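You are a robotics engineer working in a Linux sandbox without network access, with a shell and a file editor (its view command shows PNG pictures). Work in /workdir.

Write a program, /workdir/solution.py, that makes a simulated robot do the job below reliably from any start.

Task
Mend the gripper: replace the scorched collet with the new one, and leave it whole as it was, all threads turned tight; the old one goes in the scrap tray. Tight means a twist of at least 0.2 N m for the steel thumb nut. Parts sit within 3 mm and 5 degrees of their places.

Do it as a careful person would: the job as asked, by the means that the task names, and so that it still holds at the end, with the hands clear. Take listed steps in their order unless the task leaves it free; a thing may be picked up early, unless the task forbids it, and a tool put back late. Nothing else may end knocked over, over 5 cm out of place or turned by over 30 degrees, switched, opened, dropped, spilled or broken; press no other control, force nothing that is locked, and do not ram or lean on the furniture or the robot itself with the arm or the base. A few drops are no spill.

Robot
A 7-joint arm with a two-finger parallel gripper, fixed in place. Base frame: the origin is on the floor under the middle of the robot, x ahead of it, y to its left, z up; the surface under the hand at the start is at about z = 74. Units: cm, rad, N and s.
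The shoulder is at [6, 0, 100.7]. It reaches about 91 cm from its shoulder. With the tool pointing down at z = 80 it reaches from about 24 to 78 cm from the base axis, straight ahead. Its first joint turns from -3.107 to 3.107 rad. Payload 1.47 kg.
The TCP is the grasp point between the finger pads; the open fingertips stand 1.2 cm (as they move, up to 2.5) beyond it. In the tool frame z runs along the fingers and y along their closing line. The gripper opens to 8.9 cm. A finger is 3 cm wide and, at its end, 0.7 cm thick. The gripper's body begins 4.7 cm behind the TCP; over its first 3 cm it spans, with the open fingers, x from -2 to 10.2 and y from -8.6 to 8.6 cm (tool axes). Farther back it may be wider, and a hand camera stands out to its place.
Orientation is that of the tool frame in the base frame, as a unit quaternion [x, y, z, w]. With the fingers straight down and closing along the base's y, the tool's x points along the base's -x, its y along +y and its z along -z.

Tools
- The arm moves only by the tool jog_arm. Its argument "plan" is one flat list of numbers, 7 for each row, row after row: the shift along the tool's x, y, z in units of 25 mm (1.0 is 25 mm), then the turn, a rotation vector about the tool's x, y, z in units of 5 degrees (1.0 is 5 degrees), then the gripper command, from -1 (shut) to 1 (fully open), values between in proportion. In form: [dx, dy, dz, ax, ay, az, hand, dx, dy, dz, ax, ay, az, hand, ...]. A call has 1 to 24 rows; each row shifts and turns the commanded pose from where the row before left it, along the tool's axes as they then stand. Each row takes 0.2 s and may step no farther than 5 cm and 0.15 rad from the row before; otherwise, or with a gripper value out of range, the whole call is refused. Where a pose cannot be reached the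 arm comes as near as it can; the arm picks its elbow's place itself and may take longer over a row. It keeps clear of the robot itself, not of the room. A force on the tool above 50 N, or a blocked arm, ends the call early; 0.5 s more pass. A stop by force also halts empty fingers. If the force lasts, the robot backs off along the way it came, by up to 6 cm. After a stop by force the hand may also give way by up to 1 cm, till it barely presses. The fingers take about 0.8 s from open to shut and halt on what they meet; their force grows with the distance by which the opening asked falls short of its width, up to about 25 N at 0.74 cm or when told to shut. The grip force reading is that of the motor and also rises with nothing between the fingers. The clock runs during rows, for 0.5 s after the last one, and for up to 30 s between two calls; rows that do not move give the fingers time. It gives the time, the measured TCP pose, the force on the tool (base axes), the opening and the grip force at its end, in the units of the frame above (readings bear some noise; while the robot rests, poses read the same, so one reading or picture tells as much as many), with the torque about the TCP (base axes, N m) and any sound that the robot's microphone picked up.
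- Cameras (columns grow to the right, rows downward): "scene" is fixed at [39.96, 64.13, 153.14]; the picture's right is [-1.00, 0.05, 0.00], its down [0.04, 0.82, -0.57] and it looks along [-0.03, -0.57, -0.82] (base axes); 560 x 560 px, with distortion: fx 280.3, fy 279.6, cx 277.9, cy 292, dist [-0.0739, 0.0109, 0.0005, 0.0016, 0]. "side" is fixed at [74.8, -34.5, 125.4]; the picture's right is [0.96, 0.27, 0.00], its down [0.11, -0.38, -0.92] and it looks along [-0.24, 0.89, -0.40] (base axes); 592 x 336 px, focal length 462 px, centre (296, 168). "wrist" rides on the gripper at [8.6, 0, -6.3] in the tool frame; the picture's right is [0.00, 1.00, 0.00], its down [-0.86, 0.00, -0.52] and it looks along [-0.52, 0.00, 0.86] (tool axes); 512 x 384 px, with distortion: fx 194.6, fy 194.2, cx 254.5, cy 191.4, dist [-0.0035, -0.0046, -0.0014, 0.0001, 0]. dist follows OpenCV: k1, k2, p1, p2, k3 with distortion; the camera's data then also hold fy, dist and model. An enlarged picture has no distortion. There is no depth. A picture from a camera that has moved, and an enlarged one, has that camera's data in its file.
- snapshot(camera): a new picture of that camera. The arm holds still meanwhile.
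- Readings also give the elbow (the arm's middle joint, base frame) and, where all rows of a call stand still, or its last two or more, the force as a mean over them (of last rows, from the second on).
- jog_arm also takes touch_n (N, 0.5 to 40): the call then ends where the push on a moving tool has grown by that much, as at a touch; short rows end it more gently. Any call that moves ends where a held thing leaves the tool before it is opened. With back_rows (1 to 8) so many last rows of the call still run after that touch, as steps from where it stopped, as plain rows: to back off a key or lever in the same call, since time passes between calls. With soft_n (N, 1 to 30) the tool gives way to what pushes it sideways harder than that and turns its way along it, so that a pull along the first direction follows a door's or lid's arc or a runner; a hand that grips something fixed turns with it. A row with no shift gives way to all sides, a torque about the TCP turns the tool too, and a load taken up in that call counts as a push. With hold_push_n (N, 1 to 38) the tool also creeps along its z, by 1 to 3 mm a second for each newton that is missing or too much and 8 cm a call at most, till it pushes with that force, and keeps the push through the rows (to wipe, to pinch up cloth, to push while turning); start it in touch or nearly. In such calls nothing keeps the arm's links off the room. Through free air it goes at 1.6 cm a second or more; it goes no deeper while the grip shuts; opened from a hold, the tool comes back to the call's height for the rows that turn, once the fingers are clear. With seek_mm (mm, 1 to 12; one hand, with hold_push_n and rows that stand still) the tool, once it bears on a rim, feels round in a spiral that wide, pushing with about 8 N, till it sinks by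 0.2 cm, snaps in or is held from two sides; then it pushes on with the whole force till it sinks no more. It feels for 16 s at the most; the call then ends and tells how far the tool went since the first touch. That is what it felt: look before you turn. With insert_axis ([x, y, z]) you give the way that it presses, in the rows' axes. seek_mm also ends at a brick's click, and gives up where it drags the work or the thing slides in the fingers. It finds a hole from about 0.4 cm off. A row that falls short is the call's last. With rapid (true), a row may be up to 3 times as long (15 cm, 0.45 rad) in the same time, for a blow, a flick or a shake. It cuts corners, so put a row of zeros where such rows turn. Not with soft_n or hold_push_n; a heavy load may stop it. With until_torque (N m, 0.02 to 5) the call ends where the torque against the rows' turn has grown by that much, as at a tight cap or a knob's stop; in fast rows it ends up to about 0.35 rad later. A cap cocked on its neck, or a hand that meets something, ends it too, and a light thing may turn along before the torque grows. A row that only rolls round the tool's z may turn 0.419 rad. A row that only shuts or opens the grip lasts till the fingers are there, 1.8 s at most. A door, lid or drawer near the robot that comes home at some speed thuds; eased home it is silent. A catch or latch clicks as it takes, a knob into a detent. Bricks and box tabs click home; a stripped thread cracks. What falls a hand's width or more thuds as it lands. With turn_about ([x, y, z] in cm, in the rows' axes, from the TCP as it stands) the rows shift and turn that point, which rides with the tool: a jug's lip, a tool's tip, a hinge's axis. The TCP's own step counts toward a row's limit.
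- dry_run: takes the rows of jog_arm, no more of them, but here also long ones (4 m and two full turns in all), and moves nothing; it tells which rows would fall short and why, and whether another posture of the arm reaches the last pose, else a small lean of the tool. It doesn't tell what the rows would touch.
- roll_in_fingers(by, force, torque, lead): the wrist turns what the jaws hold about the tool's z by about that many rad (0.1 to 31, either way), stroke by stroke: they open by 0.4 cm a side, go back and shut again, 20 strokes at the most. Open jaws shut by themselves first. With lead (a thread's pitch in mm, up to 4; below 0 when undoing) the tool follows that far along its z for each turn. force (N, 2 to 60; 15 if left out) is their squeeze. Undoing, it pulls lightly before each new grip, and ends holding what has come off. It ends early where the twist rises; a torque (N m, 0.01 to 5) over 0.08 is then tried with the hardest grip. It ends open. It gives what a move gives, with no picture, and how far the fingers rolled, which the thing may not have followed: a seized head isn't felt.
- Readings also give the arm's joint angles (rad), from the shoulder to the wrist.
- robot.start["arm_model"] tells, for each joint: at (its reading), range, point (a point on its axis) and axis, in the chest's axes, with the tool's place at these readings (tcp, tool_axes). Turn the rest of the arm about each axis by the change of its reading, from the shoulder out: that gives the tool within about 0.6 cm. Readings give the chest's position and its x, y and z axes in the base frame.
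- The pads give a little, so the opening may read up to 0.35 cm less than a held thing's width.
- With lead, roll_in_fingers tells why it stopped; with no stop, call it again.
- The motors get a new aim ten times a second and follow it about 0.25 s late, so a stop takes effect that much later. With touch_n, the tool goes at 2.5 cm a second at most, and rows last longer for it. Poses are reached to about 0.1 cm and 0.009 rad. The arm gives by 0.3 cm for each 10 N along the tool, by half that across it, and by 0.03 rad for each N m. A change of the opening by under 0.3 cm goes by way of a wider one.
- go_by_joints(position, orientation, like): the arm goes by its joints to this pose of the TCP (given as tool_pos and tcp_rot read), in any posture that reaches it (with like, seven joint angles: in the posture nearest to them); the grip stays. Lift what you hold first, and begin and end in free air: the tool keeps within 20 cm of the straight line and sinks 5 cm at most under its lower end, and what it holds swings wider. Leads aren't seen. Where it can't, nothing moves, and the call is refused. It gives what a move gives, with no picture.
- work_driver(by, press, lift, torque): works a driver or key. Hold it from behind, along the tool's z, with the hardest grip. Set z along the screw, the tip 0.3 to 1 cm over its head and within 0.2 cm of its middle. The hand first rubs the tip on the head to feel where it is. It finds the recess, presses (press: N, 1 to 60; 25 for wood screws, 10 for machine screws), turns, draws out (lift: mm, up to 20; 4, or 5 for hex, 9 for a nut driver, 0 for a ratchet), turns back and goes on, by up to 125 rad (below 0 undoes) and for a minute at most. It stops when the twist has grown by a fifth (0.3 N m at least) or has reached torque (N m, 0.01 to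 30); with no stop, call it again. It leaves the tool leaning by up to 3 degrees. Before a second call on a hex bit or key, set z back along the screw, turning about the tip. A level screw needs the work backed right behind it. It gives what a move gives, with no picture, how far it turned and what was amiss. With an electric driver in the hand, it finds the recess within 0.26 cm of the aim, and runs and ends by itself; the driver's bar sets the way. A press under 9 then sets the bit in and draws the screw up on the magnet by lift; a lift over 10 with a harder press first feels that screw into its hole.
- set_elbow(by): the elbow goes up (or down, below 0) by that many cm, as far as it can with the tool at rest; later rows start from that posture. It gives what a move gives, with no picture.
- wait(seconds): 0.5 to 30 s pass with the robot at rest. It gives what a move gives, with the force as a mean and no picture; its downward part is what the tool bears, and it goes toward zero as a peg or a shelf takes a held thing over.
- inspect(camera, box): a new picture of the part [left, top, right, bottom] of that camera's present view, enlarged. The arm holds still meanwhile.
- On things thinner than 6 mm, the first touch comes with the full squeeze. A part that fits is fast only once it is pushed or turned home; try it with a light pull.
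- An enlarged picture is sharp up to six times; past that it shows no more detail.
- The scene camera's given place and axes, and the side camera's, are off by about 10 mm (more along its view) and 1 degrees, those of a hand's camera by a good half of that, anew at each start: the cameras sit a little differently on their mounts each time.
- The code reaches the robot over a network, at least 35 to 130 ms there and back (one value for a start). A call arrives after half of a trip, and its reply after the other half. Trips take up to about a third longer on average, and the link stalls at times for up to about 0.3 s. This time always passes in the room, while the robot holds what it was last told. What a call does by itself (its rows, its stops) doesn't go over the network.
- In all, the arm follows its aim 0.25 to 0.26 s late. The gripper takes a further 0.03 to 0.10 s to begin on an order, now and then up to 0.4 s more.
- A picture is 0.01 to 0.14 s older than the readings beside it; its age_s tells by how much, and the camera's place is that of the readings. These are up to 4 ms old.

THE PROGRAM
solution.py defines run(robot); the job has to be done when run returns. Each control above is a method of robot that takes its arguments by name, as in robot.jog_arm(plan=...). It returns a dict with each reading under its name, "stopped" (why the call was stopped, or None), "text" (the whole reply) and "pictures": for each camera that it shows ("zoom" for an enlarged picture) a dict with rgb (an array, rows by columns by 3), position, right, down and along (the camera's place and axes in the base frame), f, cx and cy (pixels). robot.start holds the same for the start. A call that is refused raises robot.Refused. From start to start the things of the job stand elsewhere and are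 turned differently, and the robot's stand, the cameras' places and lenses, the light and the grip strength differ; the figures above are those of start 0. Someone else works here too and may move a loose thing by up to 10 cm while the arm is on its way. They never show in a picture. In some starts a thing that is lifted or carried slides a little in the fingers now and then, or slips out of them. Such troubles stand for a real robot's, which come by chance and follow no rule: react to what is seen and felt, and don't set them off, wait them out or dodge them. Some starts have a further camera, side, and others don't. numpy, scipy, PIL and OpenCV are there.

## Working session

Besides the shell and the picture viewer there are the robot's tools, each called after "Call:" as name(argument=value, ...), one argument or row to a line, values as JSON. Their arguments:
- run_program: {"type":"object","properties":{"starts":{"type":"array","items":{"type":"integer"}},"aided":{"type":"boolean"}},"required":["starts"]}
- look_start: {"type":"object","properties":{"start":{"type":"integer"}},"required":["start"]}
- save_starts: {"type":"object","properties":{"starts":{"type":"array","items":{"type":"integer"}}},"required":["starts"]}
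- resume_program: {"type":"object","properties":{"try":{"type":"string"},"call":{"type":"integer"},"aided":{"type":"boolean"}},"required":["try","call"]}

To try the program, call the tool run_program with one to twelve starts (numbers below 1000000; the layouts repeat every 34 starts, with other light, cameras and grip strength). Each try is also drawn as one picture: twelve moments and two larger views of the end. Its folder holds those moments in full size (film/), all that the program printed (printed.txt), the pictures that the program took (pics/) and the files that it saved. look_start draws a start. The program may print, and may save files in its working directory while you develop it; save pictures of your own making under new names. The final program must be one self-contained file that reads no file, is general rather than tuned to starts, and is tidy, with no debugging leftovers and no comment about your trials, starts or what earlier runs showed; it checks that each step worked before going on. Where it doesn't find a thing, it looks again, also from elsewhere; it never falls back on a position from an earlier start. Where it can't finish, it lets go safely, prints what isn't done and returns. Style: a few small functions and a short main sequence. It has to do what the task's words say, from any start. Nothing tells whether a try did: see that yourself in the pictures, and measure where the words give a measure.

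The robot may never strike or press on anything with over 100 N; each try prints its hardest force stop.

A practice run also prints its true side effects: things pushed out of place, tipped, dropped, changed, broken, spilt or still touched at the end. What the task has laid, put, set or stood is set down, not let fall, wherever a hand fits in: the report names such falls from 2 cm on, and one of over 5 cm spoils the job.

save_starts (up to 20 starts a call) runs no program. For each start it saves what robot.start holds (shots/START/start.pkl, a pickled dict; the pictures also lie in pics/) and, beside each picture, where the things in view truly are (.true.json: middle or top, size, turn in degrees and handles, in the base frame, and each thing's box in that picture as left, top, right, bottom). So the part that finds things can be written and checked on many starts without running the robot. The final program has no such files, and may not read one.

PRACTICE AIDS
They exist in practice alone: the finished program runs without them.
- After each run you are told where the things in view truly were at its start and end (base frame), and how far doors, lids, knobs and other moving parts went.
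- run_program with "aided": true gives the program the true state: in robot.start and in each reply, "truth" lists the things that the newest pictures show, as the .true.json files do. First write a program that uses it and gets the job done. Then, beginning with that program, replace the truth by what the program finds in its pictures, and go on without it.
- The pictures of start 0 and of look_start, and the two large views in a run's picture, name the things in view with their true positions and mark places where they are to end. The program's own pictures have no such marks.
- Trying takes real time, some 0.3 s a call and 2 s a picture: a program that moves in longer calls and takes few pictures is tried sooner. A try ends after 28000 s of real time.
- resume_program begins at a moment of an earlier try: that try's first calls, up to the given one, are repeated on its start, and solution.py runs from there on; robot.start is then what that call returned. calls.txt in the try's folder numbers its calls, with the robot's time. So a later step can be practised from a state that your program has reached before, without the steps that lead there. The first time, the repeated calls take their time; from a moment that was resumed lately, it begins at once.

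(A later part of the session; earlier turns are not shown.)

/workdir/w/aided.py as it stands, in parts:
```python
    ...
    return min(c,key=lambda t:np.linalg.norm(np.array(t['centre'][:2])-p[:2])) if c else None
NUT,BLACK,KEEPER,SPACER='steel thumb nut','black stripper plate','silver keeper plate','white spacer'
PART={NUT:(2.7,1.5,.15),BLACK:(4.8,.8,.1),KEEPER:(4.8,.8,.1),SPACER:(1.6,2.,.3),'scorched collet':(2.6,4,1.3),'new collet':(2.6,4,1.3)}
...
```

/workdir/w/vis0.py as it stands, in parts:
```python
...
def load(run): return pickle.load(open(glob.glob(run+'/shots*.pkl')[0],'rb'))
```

```bash
cd /workdir; for s in 4 7 3; do echo == $s; grep -E "^(HAND|PUT|BLOCKED|ROLL)" runs/010_start$s/log.txt | sed -e 's/steel thumb //;s/silver //;s/ stripper plate//;s/ plate//;s/white //' | awk '/^ROLL/{print substr($0,index($0,"{"),150);next}{printf "%s%s",$0,(/^PUT/?"\n":" | ")}' | sed -e 's/HAND //g;s/lifted/L/;s/carried [a-z ]*/C /;s/PUT [a-z ]*/PUT /'; done
```

```text
== 4
L new collet 2.6 [0.07 0.06 1.87] (13.0, 0) | C 2.6 [0.06 0.06 1.88] (13.0, 0) | PUT [ 0.19 -0.12 -0.03]
L nut 2.67 [0.05 0.02 2.3 ] (132.0, 0) | C 2.67 [0.07 0.02 2.25] (-98.0, 0) | PUT [0.01 0.06 0.03]
L nut 2.67 [-0.07 -0.    2.12] (133.0, 1) | C 2.67 [-0.06  0.01  2.1 ] (-81.0, 0) | PUT [-0.05 -0.   -0.01]
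L black 4.82 [-0.02 -0.    2.02] (-45.0, 1) | C 4.82 [0.   0.01 2.02] (-45.0, 1) | PUT [-0.    0.04 -0.  ]
L spacer 1.6 [-0.01  0.01  1.8 ] (-45.0, 0) | C 1.6 [-0.02 -0.04  1.9 ] (-45.0, 0) | PUT [-0.02  0.06 -0.07]
L spacer 1.61 [0.07 0.01 1.76] (-45.0, 1) | C 1.61 [-0.03  0.01  1.73] (-45.0, 1) | PUT [0.07 0.07 0.03]
L keeper 4.8 [ 0.01 -0.01  2.01] (-45.0, 0) | C 4.8 [ 0.04 -0.01  2.08] (-45.0, 0) | PUT [ 0.04 -0.03 -0.02]
L scorched collet 2.61 [ 0.05 -0.04  1.75] (-45.0, 0) | C 2.61 [-0.05 -0.    1.74] (-45.0, 0) | PUT [ 0.11  0.18 -0.02]
L new collet 2.58 [ 0.05 -0.03  1.74] (13.0, 0) | C 2.58 [-0.   -0.01  1.7 ] (13.0, 0) | PUT [0.02 0.04 0.03]
L keeper 4.8 [-0.04  0.01  2.05] (-45.0, 0) | C 4.8 [-0.09 -0.01  2.03] (-45.0, 0) | PUT [-0.02  0.02 -0.03]
L spacer 1.6 [-0.12 -0.02  1.8 ] (-45.0, 0) | C 1.6 [-0.14  0.06  1.81] (-45.0, 0) | BLOCKED spacer [ 0.05 -0.    3.86] | PUT [0.01 0.01 3.81]
L spacer 1.57 [-0.04 -0.01  1.92] (-45.0, 0) | C 1.57 [0.03 0.01 1.94] (-45.0, 0) | PUT [-0.01  0.01 -0.01]
L black 4.8 [0.04 0.03 2.1 ] (-45.0, 0) | C 4.8 [ 0.02 -0.04  2.11] (-45.0, 0) | PUT [ 0.07  0.   -0.03]
L nut 2.69 [-0.08  0.01  1.84] (-97.0, 0) | C 2.69 [0.01 0.02 1.78] (132.0, 0) | BLOCKED nut [-0.01 -0.01  0.36] | PUT [-0.07 -0.01 -0.1 ]
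{'fingers rolled': 4.992, 'strokes': 3}
{'fingers rolled': 4.992, 'strokes': 2}
{'fingers rolled': 4.992, 'strokes': 2}
{'fingers rolled': 4.992, 'strokes': 3}
{'fingers rolled': 4.992, 'strokes': 2}
{'fingers rolled': 4.992, 'strokes': 2}
L nut 2.69 [ 0.1  -0.06  1.78] (-81.0, 1) | C 2.69 [ 0.03 -0.02  1.8 ] (133.0, 1) | PUT [0.1  0.04 0.41]
== 7
L new collet 2.57 [ 0.06 -0.04  1.85] (108.0, 0) | C 2.57 [ 0.08 -0.06  1.85] (108.0, 0) | PUT [ 0.02 -0.07 -0.03]
L nut 2.69 [-0.11 -0.03  2.23] (81.0, 0) | C 2.69 [-0.15  0.05  2.23] (-143.0, 0) | PUT [ 0.07 -0.01  0.01]
L nut 2.68 [0.06 0.01 2.13] (84.0, 1) | C 2.68 [ 0.09 -0.05  2.13] (-124.0, 0) | PUT [ 0.03  0.03 -0.01]
L black 4.8 [-0.03 -0.02  2.06] (-90.0, 0) | C 4.8 [-0.08 -0.01  2.15] (-90.0, 0) | PUT [-0.09 -0.07 -0.04]
L spacer 1.59 [-0.01  0.06  1.69] (-92.0, 0) | C 1.59 [0.02 0.01 1.68] (-92.0, 0) | PUT [ 0.04 -0.06  0.04]
L spacer 1.61 [-0.12  0.05  1.87] (-89.0, 0) | C 1.61 [-0.15 -0.02  1.84] (-89.0, 0) | PUT [ 0.07 -0.04  0.01]
L keeper 4.79 [-0.02 -0.04  2.18] (-90.0, 0) | C 4.79 [-0.07  0.02  2.17] (-90.0, 0) | PUT [ 0.05 -0.11  0.03]
L scorched collet 2.62 [-0.    0.03  1.69] (-90.0, 0) | C 2.62 [ 0.01 -0.01  1.64] (-90.0, 0) | PUT [ 0.1  -0.03  0.03]
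L new collet 2.52 [ 0.06 -0.04  1.75] (108.0, 0) | C 2.52 [0.05 0.01 1.75] (108.0, 0) | PUT [ 0.03 -0.1   0.02]
L keeper 4.81 [-0.06  0.03  2.07] (-90.0, 0) | C 4.81 [-0.05  0.08  2.02] (-90.0, 0) | PUT [-0.01  0.07  0.03]
L spacer 1.59 [0.06 0.03 1.91] (-92.0, 0) | C 1.59 [0.06 0.02 1.92] (-92.0, 0) | BLOCKED spacer [ 0.06 -0.02  3.84] | PUT [ 0.03  0.03 -0.03]
L spacer 1.61 [-0.14 -0.01  1.65] (-89.0, 0) | C 1.61 [-0.18 -0.02  1.71] (-89.0, 0) | PUT [ 0.04 -0.02 -0.03]
L black 4.82 [ 0.11 -0.04  1.97] (-90.0, 0) | C 4.82 [0.08 0.   2.03] (-90.0, 0) | PUT [ 0.05 -0.01 -0.04]
L nut 2.67 [-0.03 -0.02  1.81] (-143.0, 1) | C 2.67 [0.02 0.03 1.87] (82.0, 1) | PUT [ 0.02  0.07 -0.18]
{'fingers rolled': 4.992, 'strokes': 3}
{'fingers rolled': 4.992, 'strokes': 3}
{'fingers rolled': 4.992, 'strokes': 3}
{'fingers rolled': 4.992, 'strokes': 3}
{'fingers rolled': 4.992, 'strokes': 3}
{'stopped': 'the twist at the wrist rose to the torque asked for', 'fingers rolled': 2.496, 'strokes': 4}
L nut 2.67 [-0.   -0.01  1.91] (-124.0, 0) | C 2.67 [-0.05  0.01  1.9 ] (84.0, 0) | PUT [0.03 0.01 0.31]
== 3
L new collet 2.53 [-0.11 -0.01  1.94] (-165.0, 0) | C 2.53 [-0.18  0.01  1.94] (-165.0, 0) | PUT [-0.03 -0.08 -0.05]
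L nut 2.63 [0.03 0.06 2.12] (87.0, 0) | lifted nut 2.69 [0.03 0.05 2.27] (87.0, 0) | C 2.69 [-0.02 -0.01  2.29] (-117.0, 0) | PUT [ 0.02 -0.02 -0.02]
L black 4.8 [-0.06 -0.01  1.95] (-90.0, 0) | C 4.8 [-0.03  0.03  1.98] (-90.0, 0) | PUT [0.06 0.02 0.01]
L spacer 1.61 [-0.01  0.03  1.82] (-90.0, 0) | C 1.61 [-0.06 -0.02  1.75] (-90.0, 0) | PUT [ 0.1  -0.15  0.06]
L spacer 1.61 [0.05 0.   1.74] (-90.0, 0) | C 1.61 [0.1  0.05 1.79] (-90.0, 0) | PUT [ 0.09 -0.05 -0.03]
L keeper 4.78 [0.05 0.02 1.95] (-90.0, 0) | C 4.78 [-0.05  0.01  1.93] (-90.0, 0) | PUT [ 0.12 -0.08  0.06]
L scorched collet 2.59 [ 0.09 -0.01  1.85] (-90.0, 0) | C 2.59 [ 0.15 -0.03  1.78] (-90.0, 0) | PUT [ 0.04 -0.01  0.04]
L new collet 2.54 [ 0.1  -0.05  1.79] (-165.0, 0) | C 2.54 [ 0.13 -0.02  1.86] (-165.0, 0) | PUT [ 0.07  0.   -0.01]
L keeper 4.79 [-0.11 -0.02  2.13] (-90.0, 0) | C 4.79 [-0.04  0.03  2.05] (-90.0, 0) | PUT [ 0.05 -0.08  3.21]
L spacer 1.6 [-0.03  0.02  1.85] (-90.0, 0) | C 1.6 [-0.08  0.    1.83] (-90.0, 0) | PUT [ 0.06  0.03 -0.03]
L black 4.82 [-0.05  0.02  2.03] (-90.0, 0) | C 4.82 [-0.01  0.02  2.04] (-90.0, 0) | PUT [-0.09 -0.04 -0.06]
L nut 2.69 [ 0.03 -0.01  1.89] (-116.0, 0) | C 2.69 [ 0.02 -0.02  1.81] (103.0, 0) | PUT [ 0.   -0.03 -0.1 ]
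{'fingers rolled': 4.992, 'strokes': 3}
{'stopped': 'the twist at the wrist rose to the torque asked for', 'fingers rolled': 3.159, 'strokes': 4}
L nut 2.7 [-0.1  -0.01  1.78] (-117.0, 1) | C 2.7 [-0.04  0.01  1.79] (87.0, 1) | PUT [-0.01  0.05 -0.12]
{'stopped': 'the twist at the wrist rose to the torque asked for', 'fingers rolled': 3.63, 'strokes': 4}
```

```bash
cd /workdir; ls; ls w runs; cat w/lib.py
```

```text
__pycache__
pics
runs
shots
solution.py
start0
w
runs:
003_start0
004_start0
005_start0
006_start0
007_start0
007_start5
008_start5
009_start5
010_start1
010_start2
010_start3
010_start4
010_start6
010_start7

w:
aided.py
lib.py
m.png
m2.png
m_0.png
m_5.png
m_scene.png
m_side.png
m_wrist.png
mont.py
ms.py
summ.py
t1.py
vis0.py
import numpy as np, cv2, pickle
from scipy.spatial.transform import Rotation as Rot
SHOULDER=np.array([6,0,100.7]); UP=np.array([0,0,1.])
def tool_rot(yaw,pitch=0.):
    return Rot.from_euler('ZYX',[yaw,pitch,np.pi]).as_matrix()
def wrap(a): return (a+np.pi)%(2*np.pi)-np.pi
def azimuth(p): return np.arctan2(p[1]-SHOULDER[1],p[0]-SHOULDER[0])
def tip(w): return np.sqrt(5.5**2-(w/2-.89)**2)-3.0
def reach_left(p,R):
    d=p-24.7*R[:,2]-SHOULDER
    ax=d@R[:,2]
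    return 64.9-np.hypot(ax,np.sqrt(d@d-ax*ax)-7.6)
LOG=None
def log(*a):
    global LOG
    if LOG is None: LOG=open('log.txt','w')
    print(*a,file=LOG,flush=True)
def show(r,tag=''):
    R=Rot.from_quat(r['tcp_rot']).as_matrix()
    ex={k:v for k,v in r.items() if k not in('text','pictures','truth','chest position','chest axes','t','tool_pos','tcp_rot','contact_force','torque','gripper_width','grasp_force','joint angles','elbow',"joints allow a turn about the tool's z of",'mean force') and v}
    log(tag,r['t'],r['tool_pos'],'yaw %.1f tilt %.1f %.1f'%(np.degrees(np.arctan2(R[1,0],R[0,0])),np.degrees(R[0,2]),np.degrees(R[1,2])),'F',r.get('mean force',r['contact_force']),'Tz',r['torque'][2],'w',r['gripper_width'],r['grasp_force'],'q',r['joint angles'][2],r['joint angles'][6],ex or '')
class Arm:
    def __init__(s,robot):
        s.r=robot; s.track=True; s.grip=1.0 if robot.start['gripper_width']>6 else -1.; s.take(robot.start); s.sync()
    def take(s,r):
        s.last=r; s.p=np.array(r['tool_pos'],float); s.R=Rot.from_quat(r['tcp_rot']).as_matrix(); s.w=r['gripper_width']
    def sync(s): s.cp,s.cR=s.p.copy(),s.R.copy()
    @property
    def yaw(s):
        az=azimuth(s.p); return az+wrap(np.arctan2(s.R[0,1],-s.R[1,1])-az)
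    @property
    def pitch(s): return np.arctan2(-s.R[2,0],-s.R[2,2])
    def send(s,poses,tag='',**kw):
        for i in range(0,len(poses),24):
            plan=[]
            for p,R,g in poses[i:i+24]:
                plan+=[*(s.cR.T@(p-s.cp)/2.5),*(Rot.from_matrix(s.cR.T@R).as_rotvec(degrees=True)/5),g]
                s.cp,s.cR,s.grip=p,R,g
            r=s.r.jog_arm(plan=[float(round(v,5)) for v in plan],**kw); s.take(r)
            show(r,'  %s err %s'%(tag,(s.p-s.cp).round(2)))
            if not r['stopped'] and np.linalg.norm(s.p-s.cp)<.5 and s.track and len(plan)>7 and not any(np.abs(plan[-7:-1])>1e-6): s.cp=s.cp+.3*(s.p-s.cp)
            if r['stopped'] or any('out of reach' in k for k in r):
                s.sync(); return False
        return True
    def line(s,p,yaw=None,pitch=None,step=3.,rest=1,**kw):
        p=np.array(p,float)
        y0=s.yaw; y0=y0+wrap(np.arctan2(s.cR[0,1],-s.cR[1,1])-y0); t0=np.arctan2(-s.cR[2,0],-s.cR[2,2])
        yaw=y0 if yaw is None else azimuth(p)+wrap(yaw-azimuth(p)); pitch=t0 if pitch is None else pitch
        n=int(max(1,np.ceil(np.linalg.norm(p-s.cp)/step),np.ceil(np.hypot(yaw-y0,pitch-t0)/0.12)))
        P=[(s.cp+(p-s.cp)*k,tool_rot(y0+(yaw-y0)*k,t0+(pitch-t0)*k),s.grip) for k in np.arange(1,n+1)/n]
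        return s.send(P+P[-1:]*rest,**kw)
    def exact(s,p,yaw=None,pitch=None,tol=0.05):
        p=np.array(p,float)
        s.line(p,yaw,pitch,rest=2)
    def jaws(s,w):
        g=-1. if w<=0 else min(1.,w/8.87*2-1)
        s.send([(s.cp,s.cR,g)]*2,tag='jaws')
    def spin(s,by,rise=0.,rate=0.4,**kw):
        n=int(np.ceil(abs(by)/rate))
        return s.send([(s.cp+UP*rise*k,s.cR@Rot.from_rotvec([0,0,by*k]).as_matrix(),s.grip) for k in np.arange(1,n+1)/n],tag='spin',**kw)
```

```bash
cd /workdir; cat w/aided.py; cat w/vis0.py; cat w/t1.py; cat w/ms.py w/mont.py
```

```text
SHOTS=[]
def shot(a,tag,box=(0,0,512,384)):
    r=a.r.inspect(camera='wrist',box=list(box))
    pic=list(r['pictures'].values())[0]
    SHOTS.append(dict(tag=tag,pic=pic,p=a.p.copy(),R=a.R.copy(),cp=a.cp.copy(),cR=a.cR.copy(),w=a.w,truth=r.get('truth'),q=a.last['joint angles']))
    return r.get('truth',[])
def near(T,name,p):
    c=[t for t in T if t['name']==name]
    return min(c,key=lambda t:np.linalg.norm(np.array(t['centre'][:2])-p[:2])) if c else None
NUT,BLACK,KEEPER,SPACER='steel thumb nut','black stripper plate','silver keeper plate','white spacer'
PART={NUT:(2.7,1.5,.15),BLACK:(4.8,.8,.1),KEEPER:(4.8,.8,.1),SPACER:(1.6,2.,.3),'scorched collet':(2.6,4,1.3),'new collet':(2.6,4,1.3)}
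HAND=[160,180,352,324]; FULL=[0,0,512,384]
class Lost(Exception): pass
def over(a,p,yaw,pitch=0.,z=89.):
    if a.cp[2]<z-.5: a.line([*a.cp[:2],z],rest=0)
    a.line([*p[:2],z],yaw,pitch,step=4,rest=2)
def grasp(a,name,foot,yaw):
    w,h,lift=PART[name]
    over(a,foot,yaw)
    if foot[2]<75:
        a.grip=1.
        for k in range(3):
            a.line(foot+UP*11,rest=4)
            t=near(shot(a,'hover '+name,[128,100,384,292] if w<4 else FULL),name,foot) or near(shot(a,'wide'),name,foot)
            if t is None: overview(a,'missing'); raise Lost
            q=np.array([*t['centre'][:2],74.]); d=np.linalg.norm(q-foot); foot=q
            if w>4: yaw=yaw+wrap(2*(np.radians(t['yaw'])-yaw))/2
            if d<1: break
            log('EVENT moved',name,d,t); a.line(foot+UP*15,yaw)
        if t['tilt']>10: log('EVENT tilted',t); raise Lost
    a.jaws(w+1.6)
    g=foot+UP*(lift+tip(w))
    a.line(g+UP*min(h+.5,2.),yaw,0,rest=2)
    if not a.line(g,yaw,0,rest=2,touch_n=8): log('EVENT hit',name)
    a.jaws(0)
def inhand(a,name,tag):
    if a.w<1:
        log('EVENT lost',name,tag,a.last['text']); a.r.wait(seconds=2); a.sync(); a.grip=1.
        a.line([*a.cp[:2],89.],rest=4); T=shot(a,'lost '+name); log('LOSTAT',a.p,[t for t in T if t['name']==name])
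        T=overview(a,'lost '+name); log('LOSTAT',[t for t in T if t['name']==name]); raise Lost
    T=shot(a,tag+' '+name,HAND if PART[name][0]<4 else FULL); t=near(T,name,a.p)
    log('HAND',tag,name,a.w,t and (a.R.T@(t['centre']-a.p)).round(2),t and (t['yaw'],t['tilt']))
    return t
def lift(a,name):
    a.line([*a.cp[:2],89.],step=1.,touch_n=10); inhand(a,name,'lifted')
def touch(a,g,n=5):
    for k in range(3):
        z=a.p[2]
        if a.line(g,step=.12,touch_n=n) or abs(a.p[2]-z)<.08: return
def put(a,name,foot,yaw,top=None):
    w,h,lift=PART[name]
    over(a,foot,yaw); t=inhand(a,name,'carried')
    off=np.array(t['centre'])-a.p-UP*h/2
    g=foot-off
    if top:
        a.line(g+UP*(top-foot[2]+.3),yaw,0,rest=2)
        if not a.line(a.cp-UP*min(.9,top-foot[2]+.1),step=.15,touch_n=5): log('BLOCKED',name,(a.p-g).round(2))
    if a.cp[2]>g[2]+.5: a.line(g+UP*.4,touch_n=6 if top else 20,step=2,rest=0)
    if a.w<1: inhand(a,name,'lowering')
    touch(a,g-UP*.3)
    log('PUT',name,(a.p-g).round(2))
def release(a,name):
    a.jaws(PART[name][0]+1.6); a.line([*a.cp[:2],89.],rest=0)
def overview(a,tag):
    az=azimuth(a.c); rad=np.array([np.cos(az),np.sin(az),0]); a.grip=1.
    a.line([*a.cp[:2],max(a.cp[2],89)],rest=0)
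    a.line(a.c-rad*8+UP*104,az,-.5,rest=3); return shot(a,'over '+tag)
def unscrew(a,stud):
    az=azimuth(stud); over(a,stud,az-2.55); a.jaws(4.2)
    a.line(stud+UP*(.15+tip(2.7)),az-2.55,0,rest=2)
    for k in range(14):
        a.jaws(0); a.spin(-5.1,.065)
        if k>=7:
            z=a.cp.copy()
            if a.line(a.cp+UP*.9,step=.15,touch_n=6): log('OFF',k); return
            a.line(z)
        a.jaws(4.); a.spin(5.1)
def screw(a,stud):
    for k in range(14):
        if not a.spin(5.1,-.07,rate=.33,until_torque=.22):
            a.jaws(4); r=a.r.roll_in_fingers(by=5,lead=1,torque=.35); a.take(r); a.sync(); show(r,'ROLL')
            log('TIGHT',k,near(shot(a,'tight',HAND),NUT,stud))
            if r['stopped']: return
            a.line(a.cp,azimuth(stud)+2.55); a.jaws(0); continue
        a.jaws(4.); a.spin(-5.1); a.jaws(0)
def job(robot):
    a=Arm(robot); T=robot.start['truth']
    t=near(T,BLACK,a.p); a.c=c=np.array([*t['centre'][:2],0.]); yaw=np.radians(t['yaw'])
    u=np.array([np.cos(yaw),np.sin(yaw),0]); n=np.cross(UP,u); az=azimuth(c); rad=np.array([np.cos(az),np.sin(az),0])
    old=np.array([*near(T,'scorched collet',c)['centre'][:2],79.8])
    a.line(a.p+UP*.1,azimuth(a.p)+2.2*np.sign(a.yaw-azimuth(a.p)))
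    R=tool_rot(az,-.5); p=c-rad*8+UP*104
    a.take(robot.go_by_joints(position=list(p),orientation=list(Rot.from_matrix(R).as_quat()),like=[az,.2,0,1.2,0,1.2,0])); a.sync()
    T=T+overview(a,'first')
    new=np.array(near(T,'new collet',c)['centre']); tray=near(T,'scrap tray',c); log('NEW',new,'TRAY',tray)
    a.track=False
    for y,pt in ((0,-.5),(0,-.2),(.8,-.5),(1.57,-.5),(1.57,0),(2.5,0),(2.5,.25),(-.8,-.4),(-1.57,-.5),(-1.57,0),(-2.5,0),(-2.5,.25)):
        R=tool_rot(az+y,pt); p=c+UP*83.8-R@np.array([1.5,0,12.])
        while reach_left(p,R)<1: p=p-rad*.5
        a.line(p,az+y,pt,rest=4); shot(a,'cal',[96,30,416,270])
    a.track=True
    cand=[c+u*x+n*y for x,y in((-14,-21),(-7,-21),(0,-21),(7,-21),(14,-21),(21,-21),(-21,-21))]
    small=[q+UP*74 for q in cand if np.linalg.norm((q-new)[:2])>7][:5]
    studs=[c-u*8.8,c+u*8.8]
    sb=c-n*12-u*9+UP*74; sk=c-n*12+u*13+UP*74
    def move(name,src,dst,top=None,y=yaw,got=False):
        try:
            if not got: grasp(a,name,src,yaw)
            lift(a,name); put(a,name,dst,y,top)
            if name==NUT and top: screw(a,dst)
            release(a,name)
        except Lost: log('GAVE UP',name)
    q=new-UP*2
    if reach_left(q+UP*15,tool_rot(az))<1 or (new-c)@n>0:
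        an=azimuth(q)
        for pt in np.arange(-.3,-1,-.1):
            R=tool_rot(an,pt); g=q+UP*2.8-R[:,2]*1.7
            if min(reach_left(g,R),reach_left(g+UP*13,R))>1.5: break
        a.line(g+UP*13-R[:,2]*3,an,pt,rest=3); t=near(shot(a,'newfar',[128,100,384,292]),'new collet',q) or near(shot(a,'wide'),'new collet',q)
        d=np.array(t['centre'])-new
        if np.linalg.norm(d)>1: log('EVENT moved new',d,t); q=q+d; g=g+d
        a.jaws(4.5); a.line(g+UP*5,an,pt);a.line(g,an,pt,rest=2,touch_n=8); a.jaws(0)
        try:
            a.line(g+UP*13); inhand(a,'new collet','tilted'); d=small[4]; a.line([*(g+d-q)[:2],90]); inhand(a,'new collet','tilted2'); a.line(g+d-q+UP*.4); touch(a,g+d-q-UP*.4); a.jaws(5); a.line(a.cp+UP*8)
        except Lost: pass
    else: move('new collet',q,small[4])
    for i in(0,1):
        unscrew(a,studs[i]+UP*83.8); move(NUT,None,small[3*i],got=True)
    for name,src,dst in((BLACK,c+UP*83,sb),(SPACER,studs[0]+UP*81,small[1]),(SPACER,studs[1]+UP*81,small[2]),(KEEPER,c+UP*80.2,sk),('scorched collet',old,np.array([*tray['centre'][:2],74.4]))):
        move(name,src,dst)
    overview(a,'apart')
    for name,src,dst,top in(('new collet',small[4],old,81.3),(KEEPER,sk,c+UP*80.2,85.1),(SPACER,small[1],studs[0]+UP*81,85.1),(SPACER,small[2],studs[1]+UP*81,85.1),(BLACK,sb,c+UP*83,85.1)):
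        move(name,src,dst,top)
    for i in(0,1):
        move(NUT,small[3*i],studs[i]+UP*84.5,85.1,azimuth(studs[i])+2.55)
    overview(a,'end')
def run(robot):
    try: job(robot)
    finally: pickle.dump(SHOTS,open('shots.pkl','wb'))
import numpy as np, cv2, pickle, glob
from scipy.spatial.transform import Rotation as Rot
from scipy.optimize import least_squares
from scipy.ndimage import map_coordinates
def pose(p,R=np.eye(3)):
    T=np.eye(4); T[:3,:3]=R; T[:3,3]=p; return T
def delta(v): return pose(v[:3],Rot.from_rotvec(v[3:6]).as_matrix())
def apply(T,P): return P@T[:3,:3].T+T[:3,3]
class View:
    def __init__(s,pic):
        s.rgb=pic['rgb']; s.f=pic['f']; s.c=np.array([pic['cx'],pic['cy']])
        s.T=pose(pic['position'],Rot.from_matrix(np.array([pic['right'],pic['down'],pic['along']]).T).as_matrix())
        if 'dist' in pic:
            K=np.array([[pic['f'],0,pic['cx']],[0,pic['fy'],pic['cy']],[0,0,1]]);K2=K.copy();K2[1,1]=pic['f']
            s.rgb=cv2.undistort(s.rgb,K,np.array(pic['dist']),None,K2)
        s.img=cv2.GaussianBlur(s.rgb.astype(np.float32),(0,0),0.8)
    def px(s,Pc): return s.f*Pc[...,:2]/Pc[...,2:]+s.c
    def sample(s,uv):
        uv=uv.astype(np.float32)
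        return np.stack([map_coordinates(s.img[...,k],[uv[...,1],uv[...,0]],order=1,mode='nearest') for k in range(3)],-1)
    def edges(s,A,B,reach):
        a=s.px(A); t=s.px(B)-a; t/=np.linalg.norm(t,axis=1,keepdims=True); n=t[:,::-1]*[1,-1]
        k=np.arange(-reach-1.5,reach+1.6,.5)
        prof=s.sample(a[:,None]+k[:,None]*n[:,None])
        g=np.linalg.norm(prof[:,2:]-prof[:,:-2],axis=2); k=k[1:-1]
        peak=(g[:,1:-1]>=g[:,2:])&(g[:,1:-1]>g[:,:-2])
        i=np.argmax(peak*np.sqrt(g[:,1:-1])*np.exp(-.5*(k[1:-1]/reach)**2),1)+1; r=np.arange(len(a))
        l,m,h=g[r,i-1],g[r,i],g[r,i+1]
        d=k[i]+.25*(l-h)/np.minimum(l-2*m+h,-1e-6)
        inside=(a>3).all(1)&(a<np.array(s.rgb.shape[1::-1])-4).all(1)&(A[:,2]>0)
        w=np.clip(m/12,0,1)*peak[r,i-1]*inside
        return a+np.where(w>0,d,0)[:,None]*n,n,w
def ring(x,r,z,n=36):
    a=np.arange(n)*2*np.pi/n
    f=lambda a:np.c_[x+r*np.cos(a),r*np.sin(a),np.full(n,z)]
    return np.stack([f(a),f(a+.01)],1)
def seg(a,b,n=20):
    a,b=np.array(a,float),np.array(b,float); k=((np.arange(n)+.5)/n)[:,None]
    return np.stack([a+(b-a)*k,a+(b-a)*(k+.002)],1)
def rect(l,w,z):
    c=[(l/2,w/2,z),(-l/2,w/2,z),(-l/2,-w/2,z),(l/2,-w/2,z)]
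    return np.vstack([seg(c[i],c[(i+1)%4],12 if i%2 else 40) for i in range(4)])
def fit(views,model,x0,prior,reaches=(8,4,2,2)):
    """model(x,i)-> camera frame edge array"""
    x=np.array(x0,float)
    for reach in reaches:
        M=[v.edges(*model(x,i).transpose(1,0,2),reach) for i,v in enumerate(views)]
        def res(x): return np.concatenate([((v.px(model(x,i)[:,0])-q)*n).sum(1)*w for i,(v,(q,n,w)) in enumerate(zip(views,M))]+[(x-x0)/prior])
        o=least_squares(res,x,loss='cauchy',f_scale=reach/5,max_nfev=10); x=o.x
    return x,o
def draw(v,E,sc=2):
    im=cv2.resize(np.ascontiguousarray(v.rgb[...,::-1]),None,fx=sc,fy=sc,interpolation=cv2.INTER_CUBIC)
    for p in (v.px(E[:,0])+.5)*sc-.5:
        if np.abs(p).max()<5000: cv2.circle(im,(int(p[0]*16),int(p[1]*16)),12,(0,0,255),-1,cv2.LINE_AA,4)
    return im
def load(run): return pickle.load(open(glob.glob(run+'/shots*.pkl')[0],'rb'))
from vis0 import *
np.set_printoptions(suppress=True,precision=3,linewidth=150)
for run,c,yaw in(('runs/007_start0',[64,28.6,74],-45),('runs/007_start5',[60.5,-10,74],-90)):
    S=load(run); V=[View(s['pic']) for s in S[1:5]]
    def geo(d):
        return np.vstack([ring(x*d[0],r,9.8+dz) for x in(-1.5,-.5,.5,1.5) for r,dz in((d[1],0),(d[2],0))]+[ring(x*d[3],r,9.8+d[6]) for x in(-1,1) for r in d[4:6]]+[rect(20.5,4.8,9.8)])
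    d0=[3.6,.93,1.3,8.8,1.35,.35,1.5]
    def model(x,i):
        T=np.linalg.inv(V[i].T@delta(x[:6]))@pose(c+x[6:9],Rot.from_euler('z',np.radians(yaw)+x[9]).as_matrix())
        if len(x)>17: T=delta(np.r_[x[17+6*i:23+6*i]])@T
        return apply(T,geo(x[10:17]))
    x0=np.r_[np.zeros(10),d0]
    pr=np.r_[[.5]*3,[.01]*3,[.1]*3,.01,[1e-4]*7]
    x,o=fit(V,model,x0,pr,(16,12,8,4))
    pr[10:]=.1
    x,o=fit(V,model,np.r_[x[:10],d0],pr,(4,3,2,2))
    print(x,np.median(np.abs(o.fun)))
    x2,o=fit(V,model,np.r_[x,np.zeros(24)],np.r_[pr*10,np.tile([.1]*3+[.003]*3,4)],(3,2,2))
    print(x2[:17],np.median(np.abs(o.fun))); print(x2[17:].reshape(4,6))
    cv2.imwrite('w/m_%s.png'%run[-1],np.hstack([draw(V[i],model(x,i),1.8) for i in (0,2)]))
cv2.imwrite('w/m.png',np.vstack([cv2.imread('w/m_0.png'),cv2.imread('w/m_5.png')]))
import pickle,sys,cv2,numpy as np,glob
S=pickle.load(open(glob.glob(sys.argv[1]+'/shots*.pkl')[0],'rb'))
cols=int(sys.argv[2]); sc=float(sys.argv[3]); idx=eval(sys.argv[4]) if len(sys.argv)>4 else range(len(S))
ims=[]
for i in idx:
    s=S[i]; im=np.ascontiguousarray(s['pic']['rgb'][...,::-1]); im=cv2.resize(im,(int(512*sc),int(384*sc)),interpolation=cv2.INTER_AREA)
    cv2.putText(im,f"{i} {s['tag']}",(3,14),0,0.45,(0,255,255),1); ims.append(im)
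while len(ims)%cols: ims.append(ims[0]*0)
cv2.imwrite('w/m.png',np.vstack([np.hstack(ims[i:i+cols]) for i in range(0,len(ims),cols)]))
import cv2,numpy as np,sys
# usage: mont.py out cols scale files...
out,cols,sc=sys.argv[1],int(sys.argv[2]),float(sys.argv[3])
ims=[]
for f in sys.argv[4:]:
    im=cv2.imread(f)
    if 'wrist' in f and False: im=im[::-1,::-1]
    im=cv2.resize(im,None,fx=sc,fy=sc,interpolation=cv2.INTER_CUBIC if sc>1 else cv2.INTER_AREA)
    cv2.putText(im,'/'.join(f.split('/')[-3::2]),(3,14),0,0.45,(0,255,255),1)
    ims.append(im)
H=max(i.shape[0] for i in ims);W=max(i.shape[1] for i in ims)
rows=-(-len(ims)//cols)
M=np.zeros((rows*H,cols*W,3),np.uint8)
for k,im in enumerate(ims):
    M[k//cols*H:k//cols*H+im.shape[0],k%cols*W:k%cols*W+im.shape[1]]=im
cv2.imwrite(out,M)
```

```bash
cd /workdir; python3 w/ms.py runs/010_start2 5 0.62 "range(0,30)"; python3 -c "
import pickle
for k in (1,2,3,4,6,7):
    S=pickle.load(open(f'runs/010_start{k}/shots.pkl','rb')); print(k,len(S),[ (i,s['tag']) for i,s in enumerate(S)] if k==2 else '')
print(S[0]['pic'].keys(), S[0]['pic']['rgb'].shape, S[1]['pic']['rgb'].shape, S[1]['pic']['f'], S[0]['pic']['f'])
print(S[0]['truth'])
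"
```

```text
1 67 
2 56 [(0, 'over first'), (1, 'cal'), (2, 'cal'), (3, 'cal'), (4, 'cal'), (5, 'cal'), (6, 'cal'), (7, 'cal'), (8, 'cal'), (9, 'cal'), (10, 'cal'), (11, 'cal'), (12, 'cal'), (13, 'newfar'), (14, 'tilted new collet'), (15, 'tilted2 new collet'), (16, 'lifted steel thumb nut'), (17, 'carried steel thumb nut'), (18, 'lifted steel thumb nut'), (19, 'carried steel thumb nut'), (20, 'lifted black stripper plate'), (21, 'carried black stripper plate'), (22, 'lifted white spacer'), (23, 'carried white spacer'), (24, 'lifted white spacer'), (25, 'carried white spacer'), (26, 'lifted silver keeper plate'), (27, 'carried silver keeper plate'), (28, 'lifted scorched collet'), (29, 'carried scorched collet'), (30, 'over apart'), (31, 'hover new collet'), (32, 'lifted new collet'), (33, 'carried new collet'), (34, 'hover silver keeper plate'), (35, 'lifted silver keeper plate'), (36, 'carried silver keeper plate'), (37, 'hover white spacer'), (38, 'lifted white spacer'), (39, 'carried white spacer'), (40, 'hover white spacer'), (41, 'lifted white spacer'), (42, 'carried white spacer'), (43, 'hover black stripper plate'), (44, 'lifted black stripper plate'), (45, 'carried black stripper plate'), (46, 'hover steel thumb nut'), (47, 'lifted steel thumb nut'), (48, 'carried steel thumb nut'), (49, 'tight'), (50, 'hover steel thumb nut'), (51, 'lifted steel thumb nut'), (52, 'carried steel thumb nut'), (53, 'tight'), (54, 'tight'), (55, 'over end')]
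3 58 
4 59 
6 62 
7 59 
dict_keys(['position', 'right', 'down', 'along', 'f', 'cx', 'cy', 'age_s', 'rgb']) (384, 512, 3) (384, 512, 3) 307.8 183.5
[{'name': 'collet', 'centre': [60.5, -14.6, 81.8], 'size': [3.3, 3.3, 4.0], 'yaw': -90.0, 'tilt': 0, 'foot_top_z': [79.8, 83.8]}, {'name': 'new collet', 'centre': [57.9, -37.4, 76.0], 'size': [3.3, 3.3, 4.0], 'yaw': 109.0, 'tilt': 0, 'foot_top_z': [74.0, 78.0]}, {'name': 'collet', 'centre': [60.5, -21.8, 81.8], 'size': [3.3, 3.3, 4.0], 'yaw': -90.0, 'tilt': 0, 'foot_top_z': [79.8, 83.8]}, {'name': 'collet', 'centre': [60.5, -25.4, 81.8], 'size': [3.3, 3.3, 4.0], 'yaw': -90.0, 'tilt': 0, 'foot_top_z': [79.8, 83.8]}, {'name': 'silver keeper plate', 'centre': [60.5, -20.0, 80.6], 'size': [20.5, 4.8, 0.8], 'yaw': -90.0, 'tilt': 0, 'foot_top_z': [80.2, 81.0]}, {'name': 'black stripper plate', 'centre': [60.5, -20.0, 83.4], 'size': [20.5, 4.8, 0.8], 'yaw': -90.0, 'tilt': 0, 'foot_top_z': [83.0, 83.8]}, {'name': 'white spacer', 'centre': [60.5, -11.2, 82.0], 'size': [1.6, 1.6, 2.0], 'yaw': -90.0, 'tilt': 0, 'foot_top_z': [81.0, 83.0]}, {'name': 'white spacer', 'centre': [60.5, -28.8, 82.0], 'size': [1.6, 1.6, 2.0], 'yaw': -90.0, 'tilt': 0, 'foot_top_z': [81.0, 83.0]}, {'name': 'steel thumb nut', 'centre': [60.5, -11.2, 84.5], 'size': [2.7, 2.7, 1.5], 'yaw': -90.0, 'tilt': 0, 'foot_top_z': [83.8, 85.3]}, {'name': 'steel thumb nut', 'centre': [60.5, -28.8, 84.5], 'size': [2.7, 2.7, 1.5], 'yaw': -90.0, 'tilt': 0, 'foot_top_z': [83.8, 85.3]}, {'name': 'scorched collet', 'centre': [60.5, -18.2, 81.8], 'size': [3.3, 3.3, 4.0], 'yaw': -90.0, 'tilt': 0, 'foot_top_z': [79.8, 83.8]}, {'name': 'scrap', 'top': [53.1, 8.2, 74.4], 'size': [12.4, 9.4], 'yaw': -62.0}, {'name': 'scrap tray', 'centre': [53.1, 8.2, 75.5], 'size': [13.0, 10.0, 3.0], 'yaw':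 -62.0, 'tilt': 0, 'foot_top_z': [74.0, 77.0]}, {'name': 'leaflet', 'centre': [89.9, -11.3, 87.3], 'size': [42.0, 19.3, 26.5], 'yaw': -72.0, 'tilt': 0, 'foot_top_z': [74.0, 100.5]}]
```

View /workdir/w/m.png

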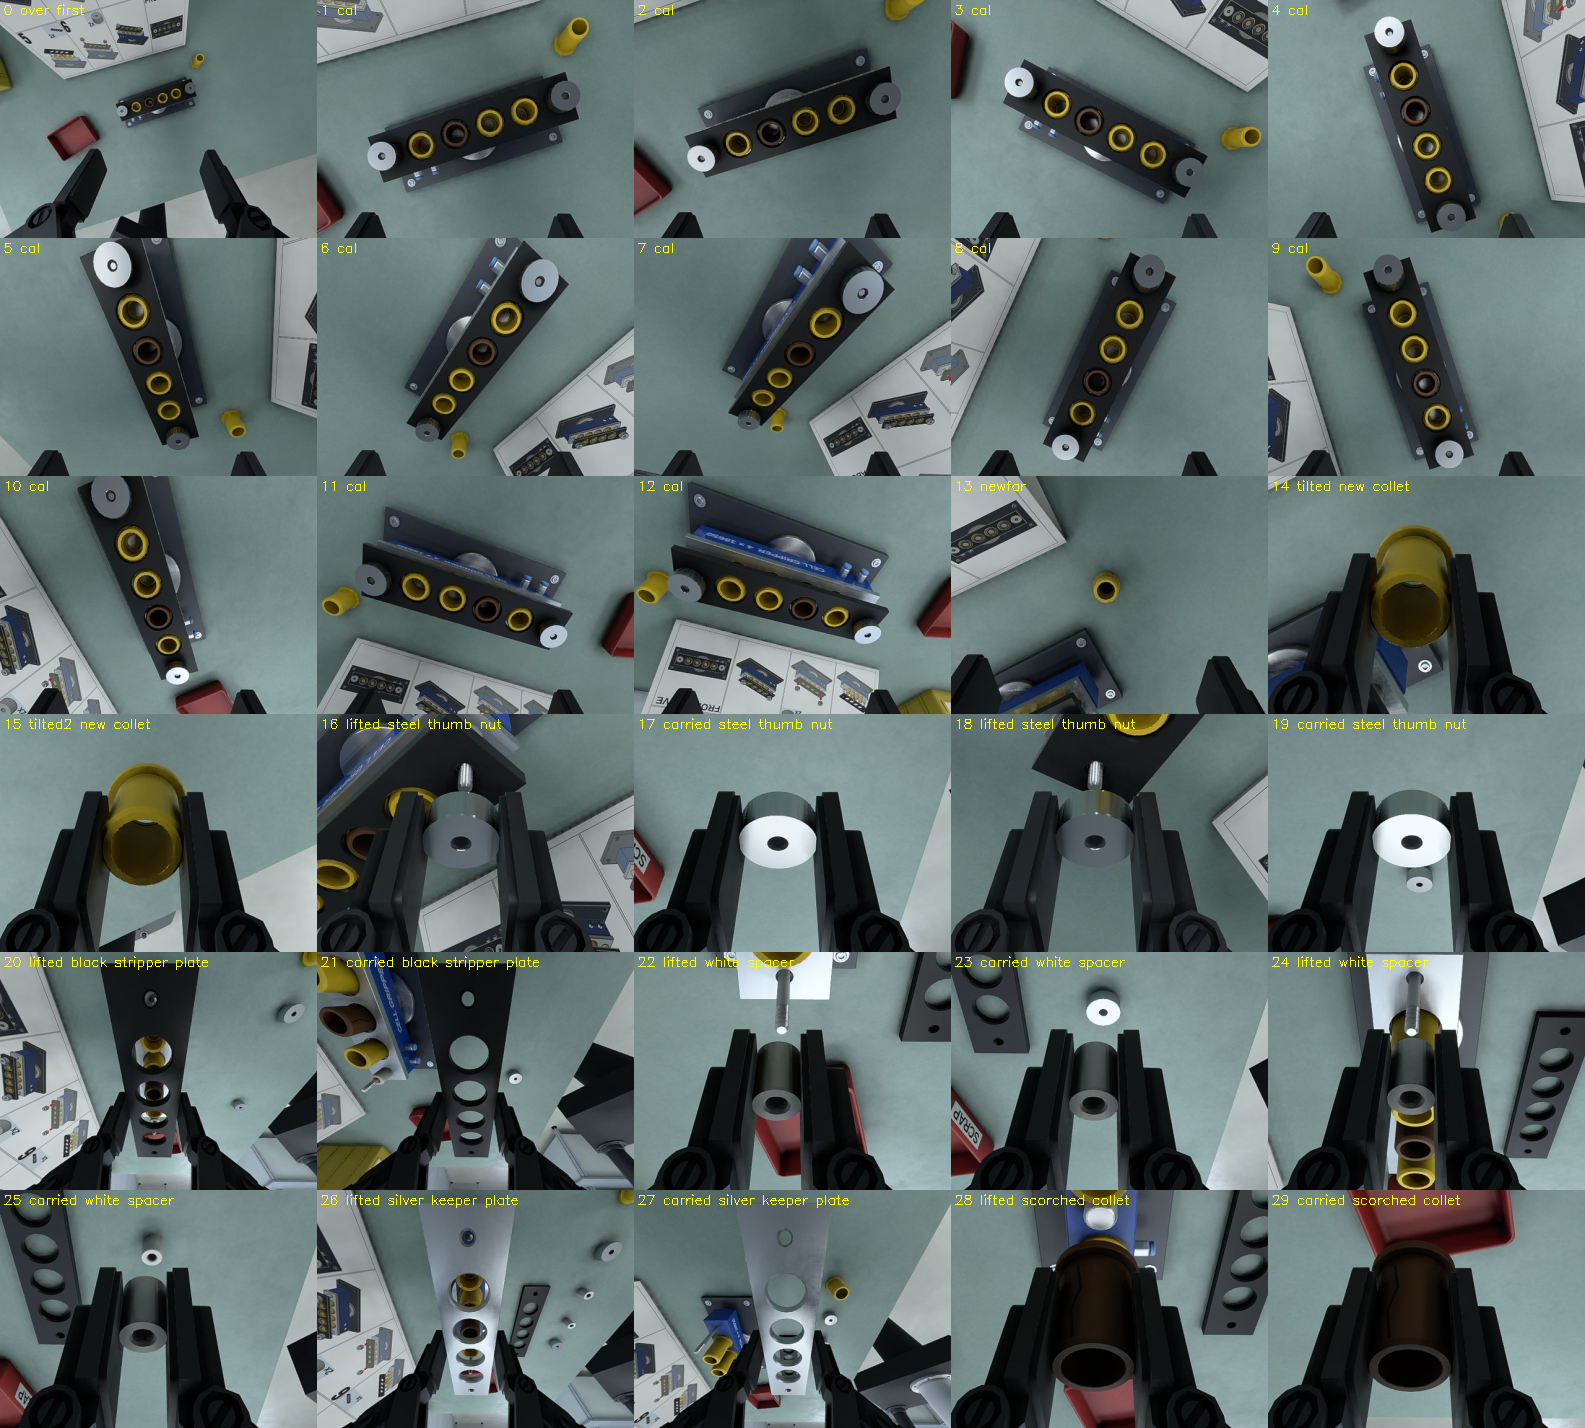

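```bash
cd /workdir; python3 w/ms.py runs/010_start2 5 0.62 "range(30,56)"
```

```text
(no output)
```

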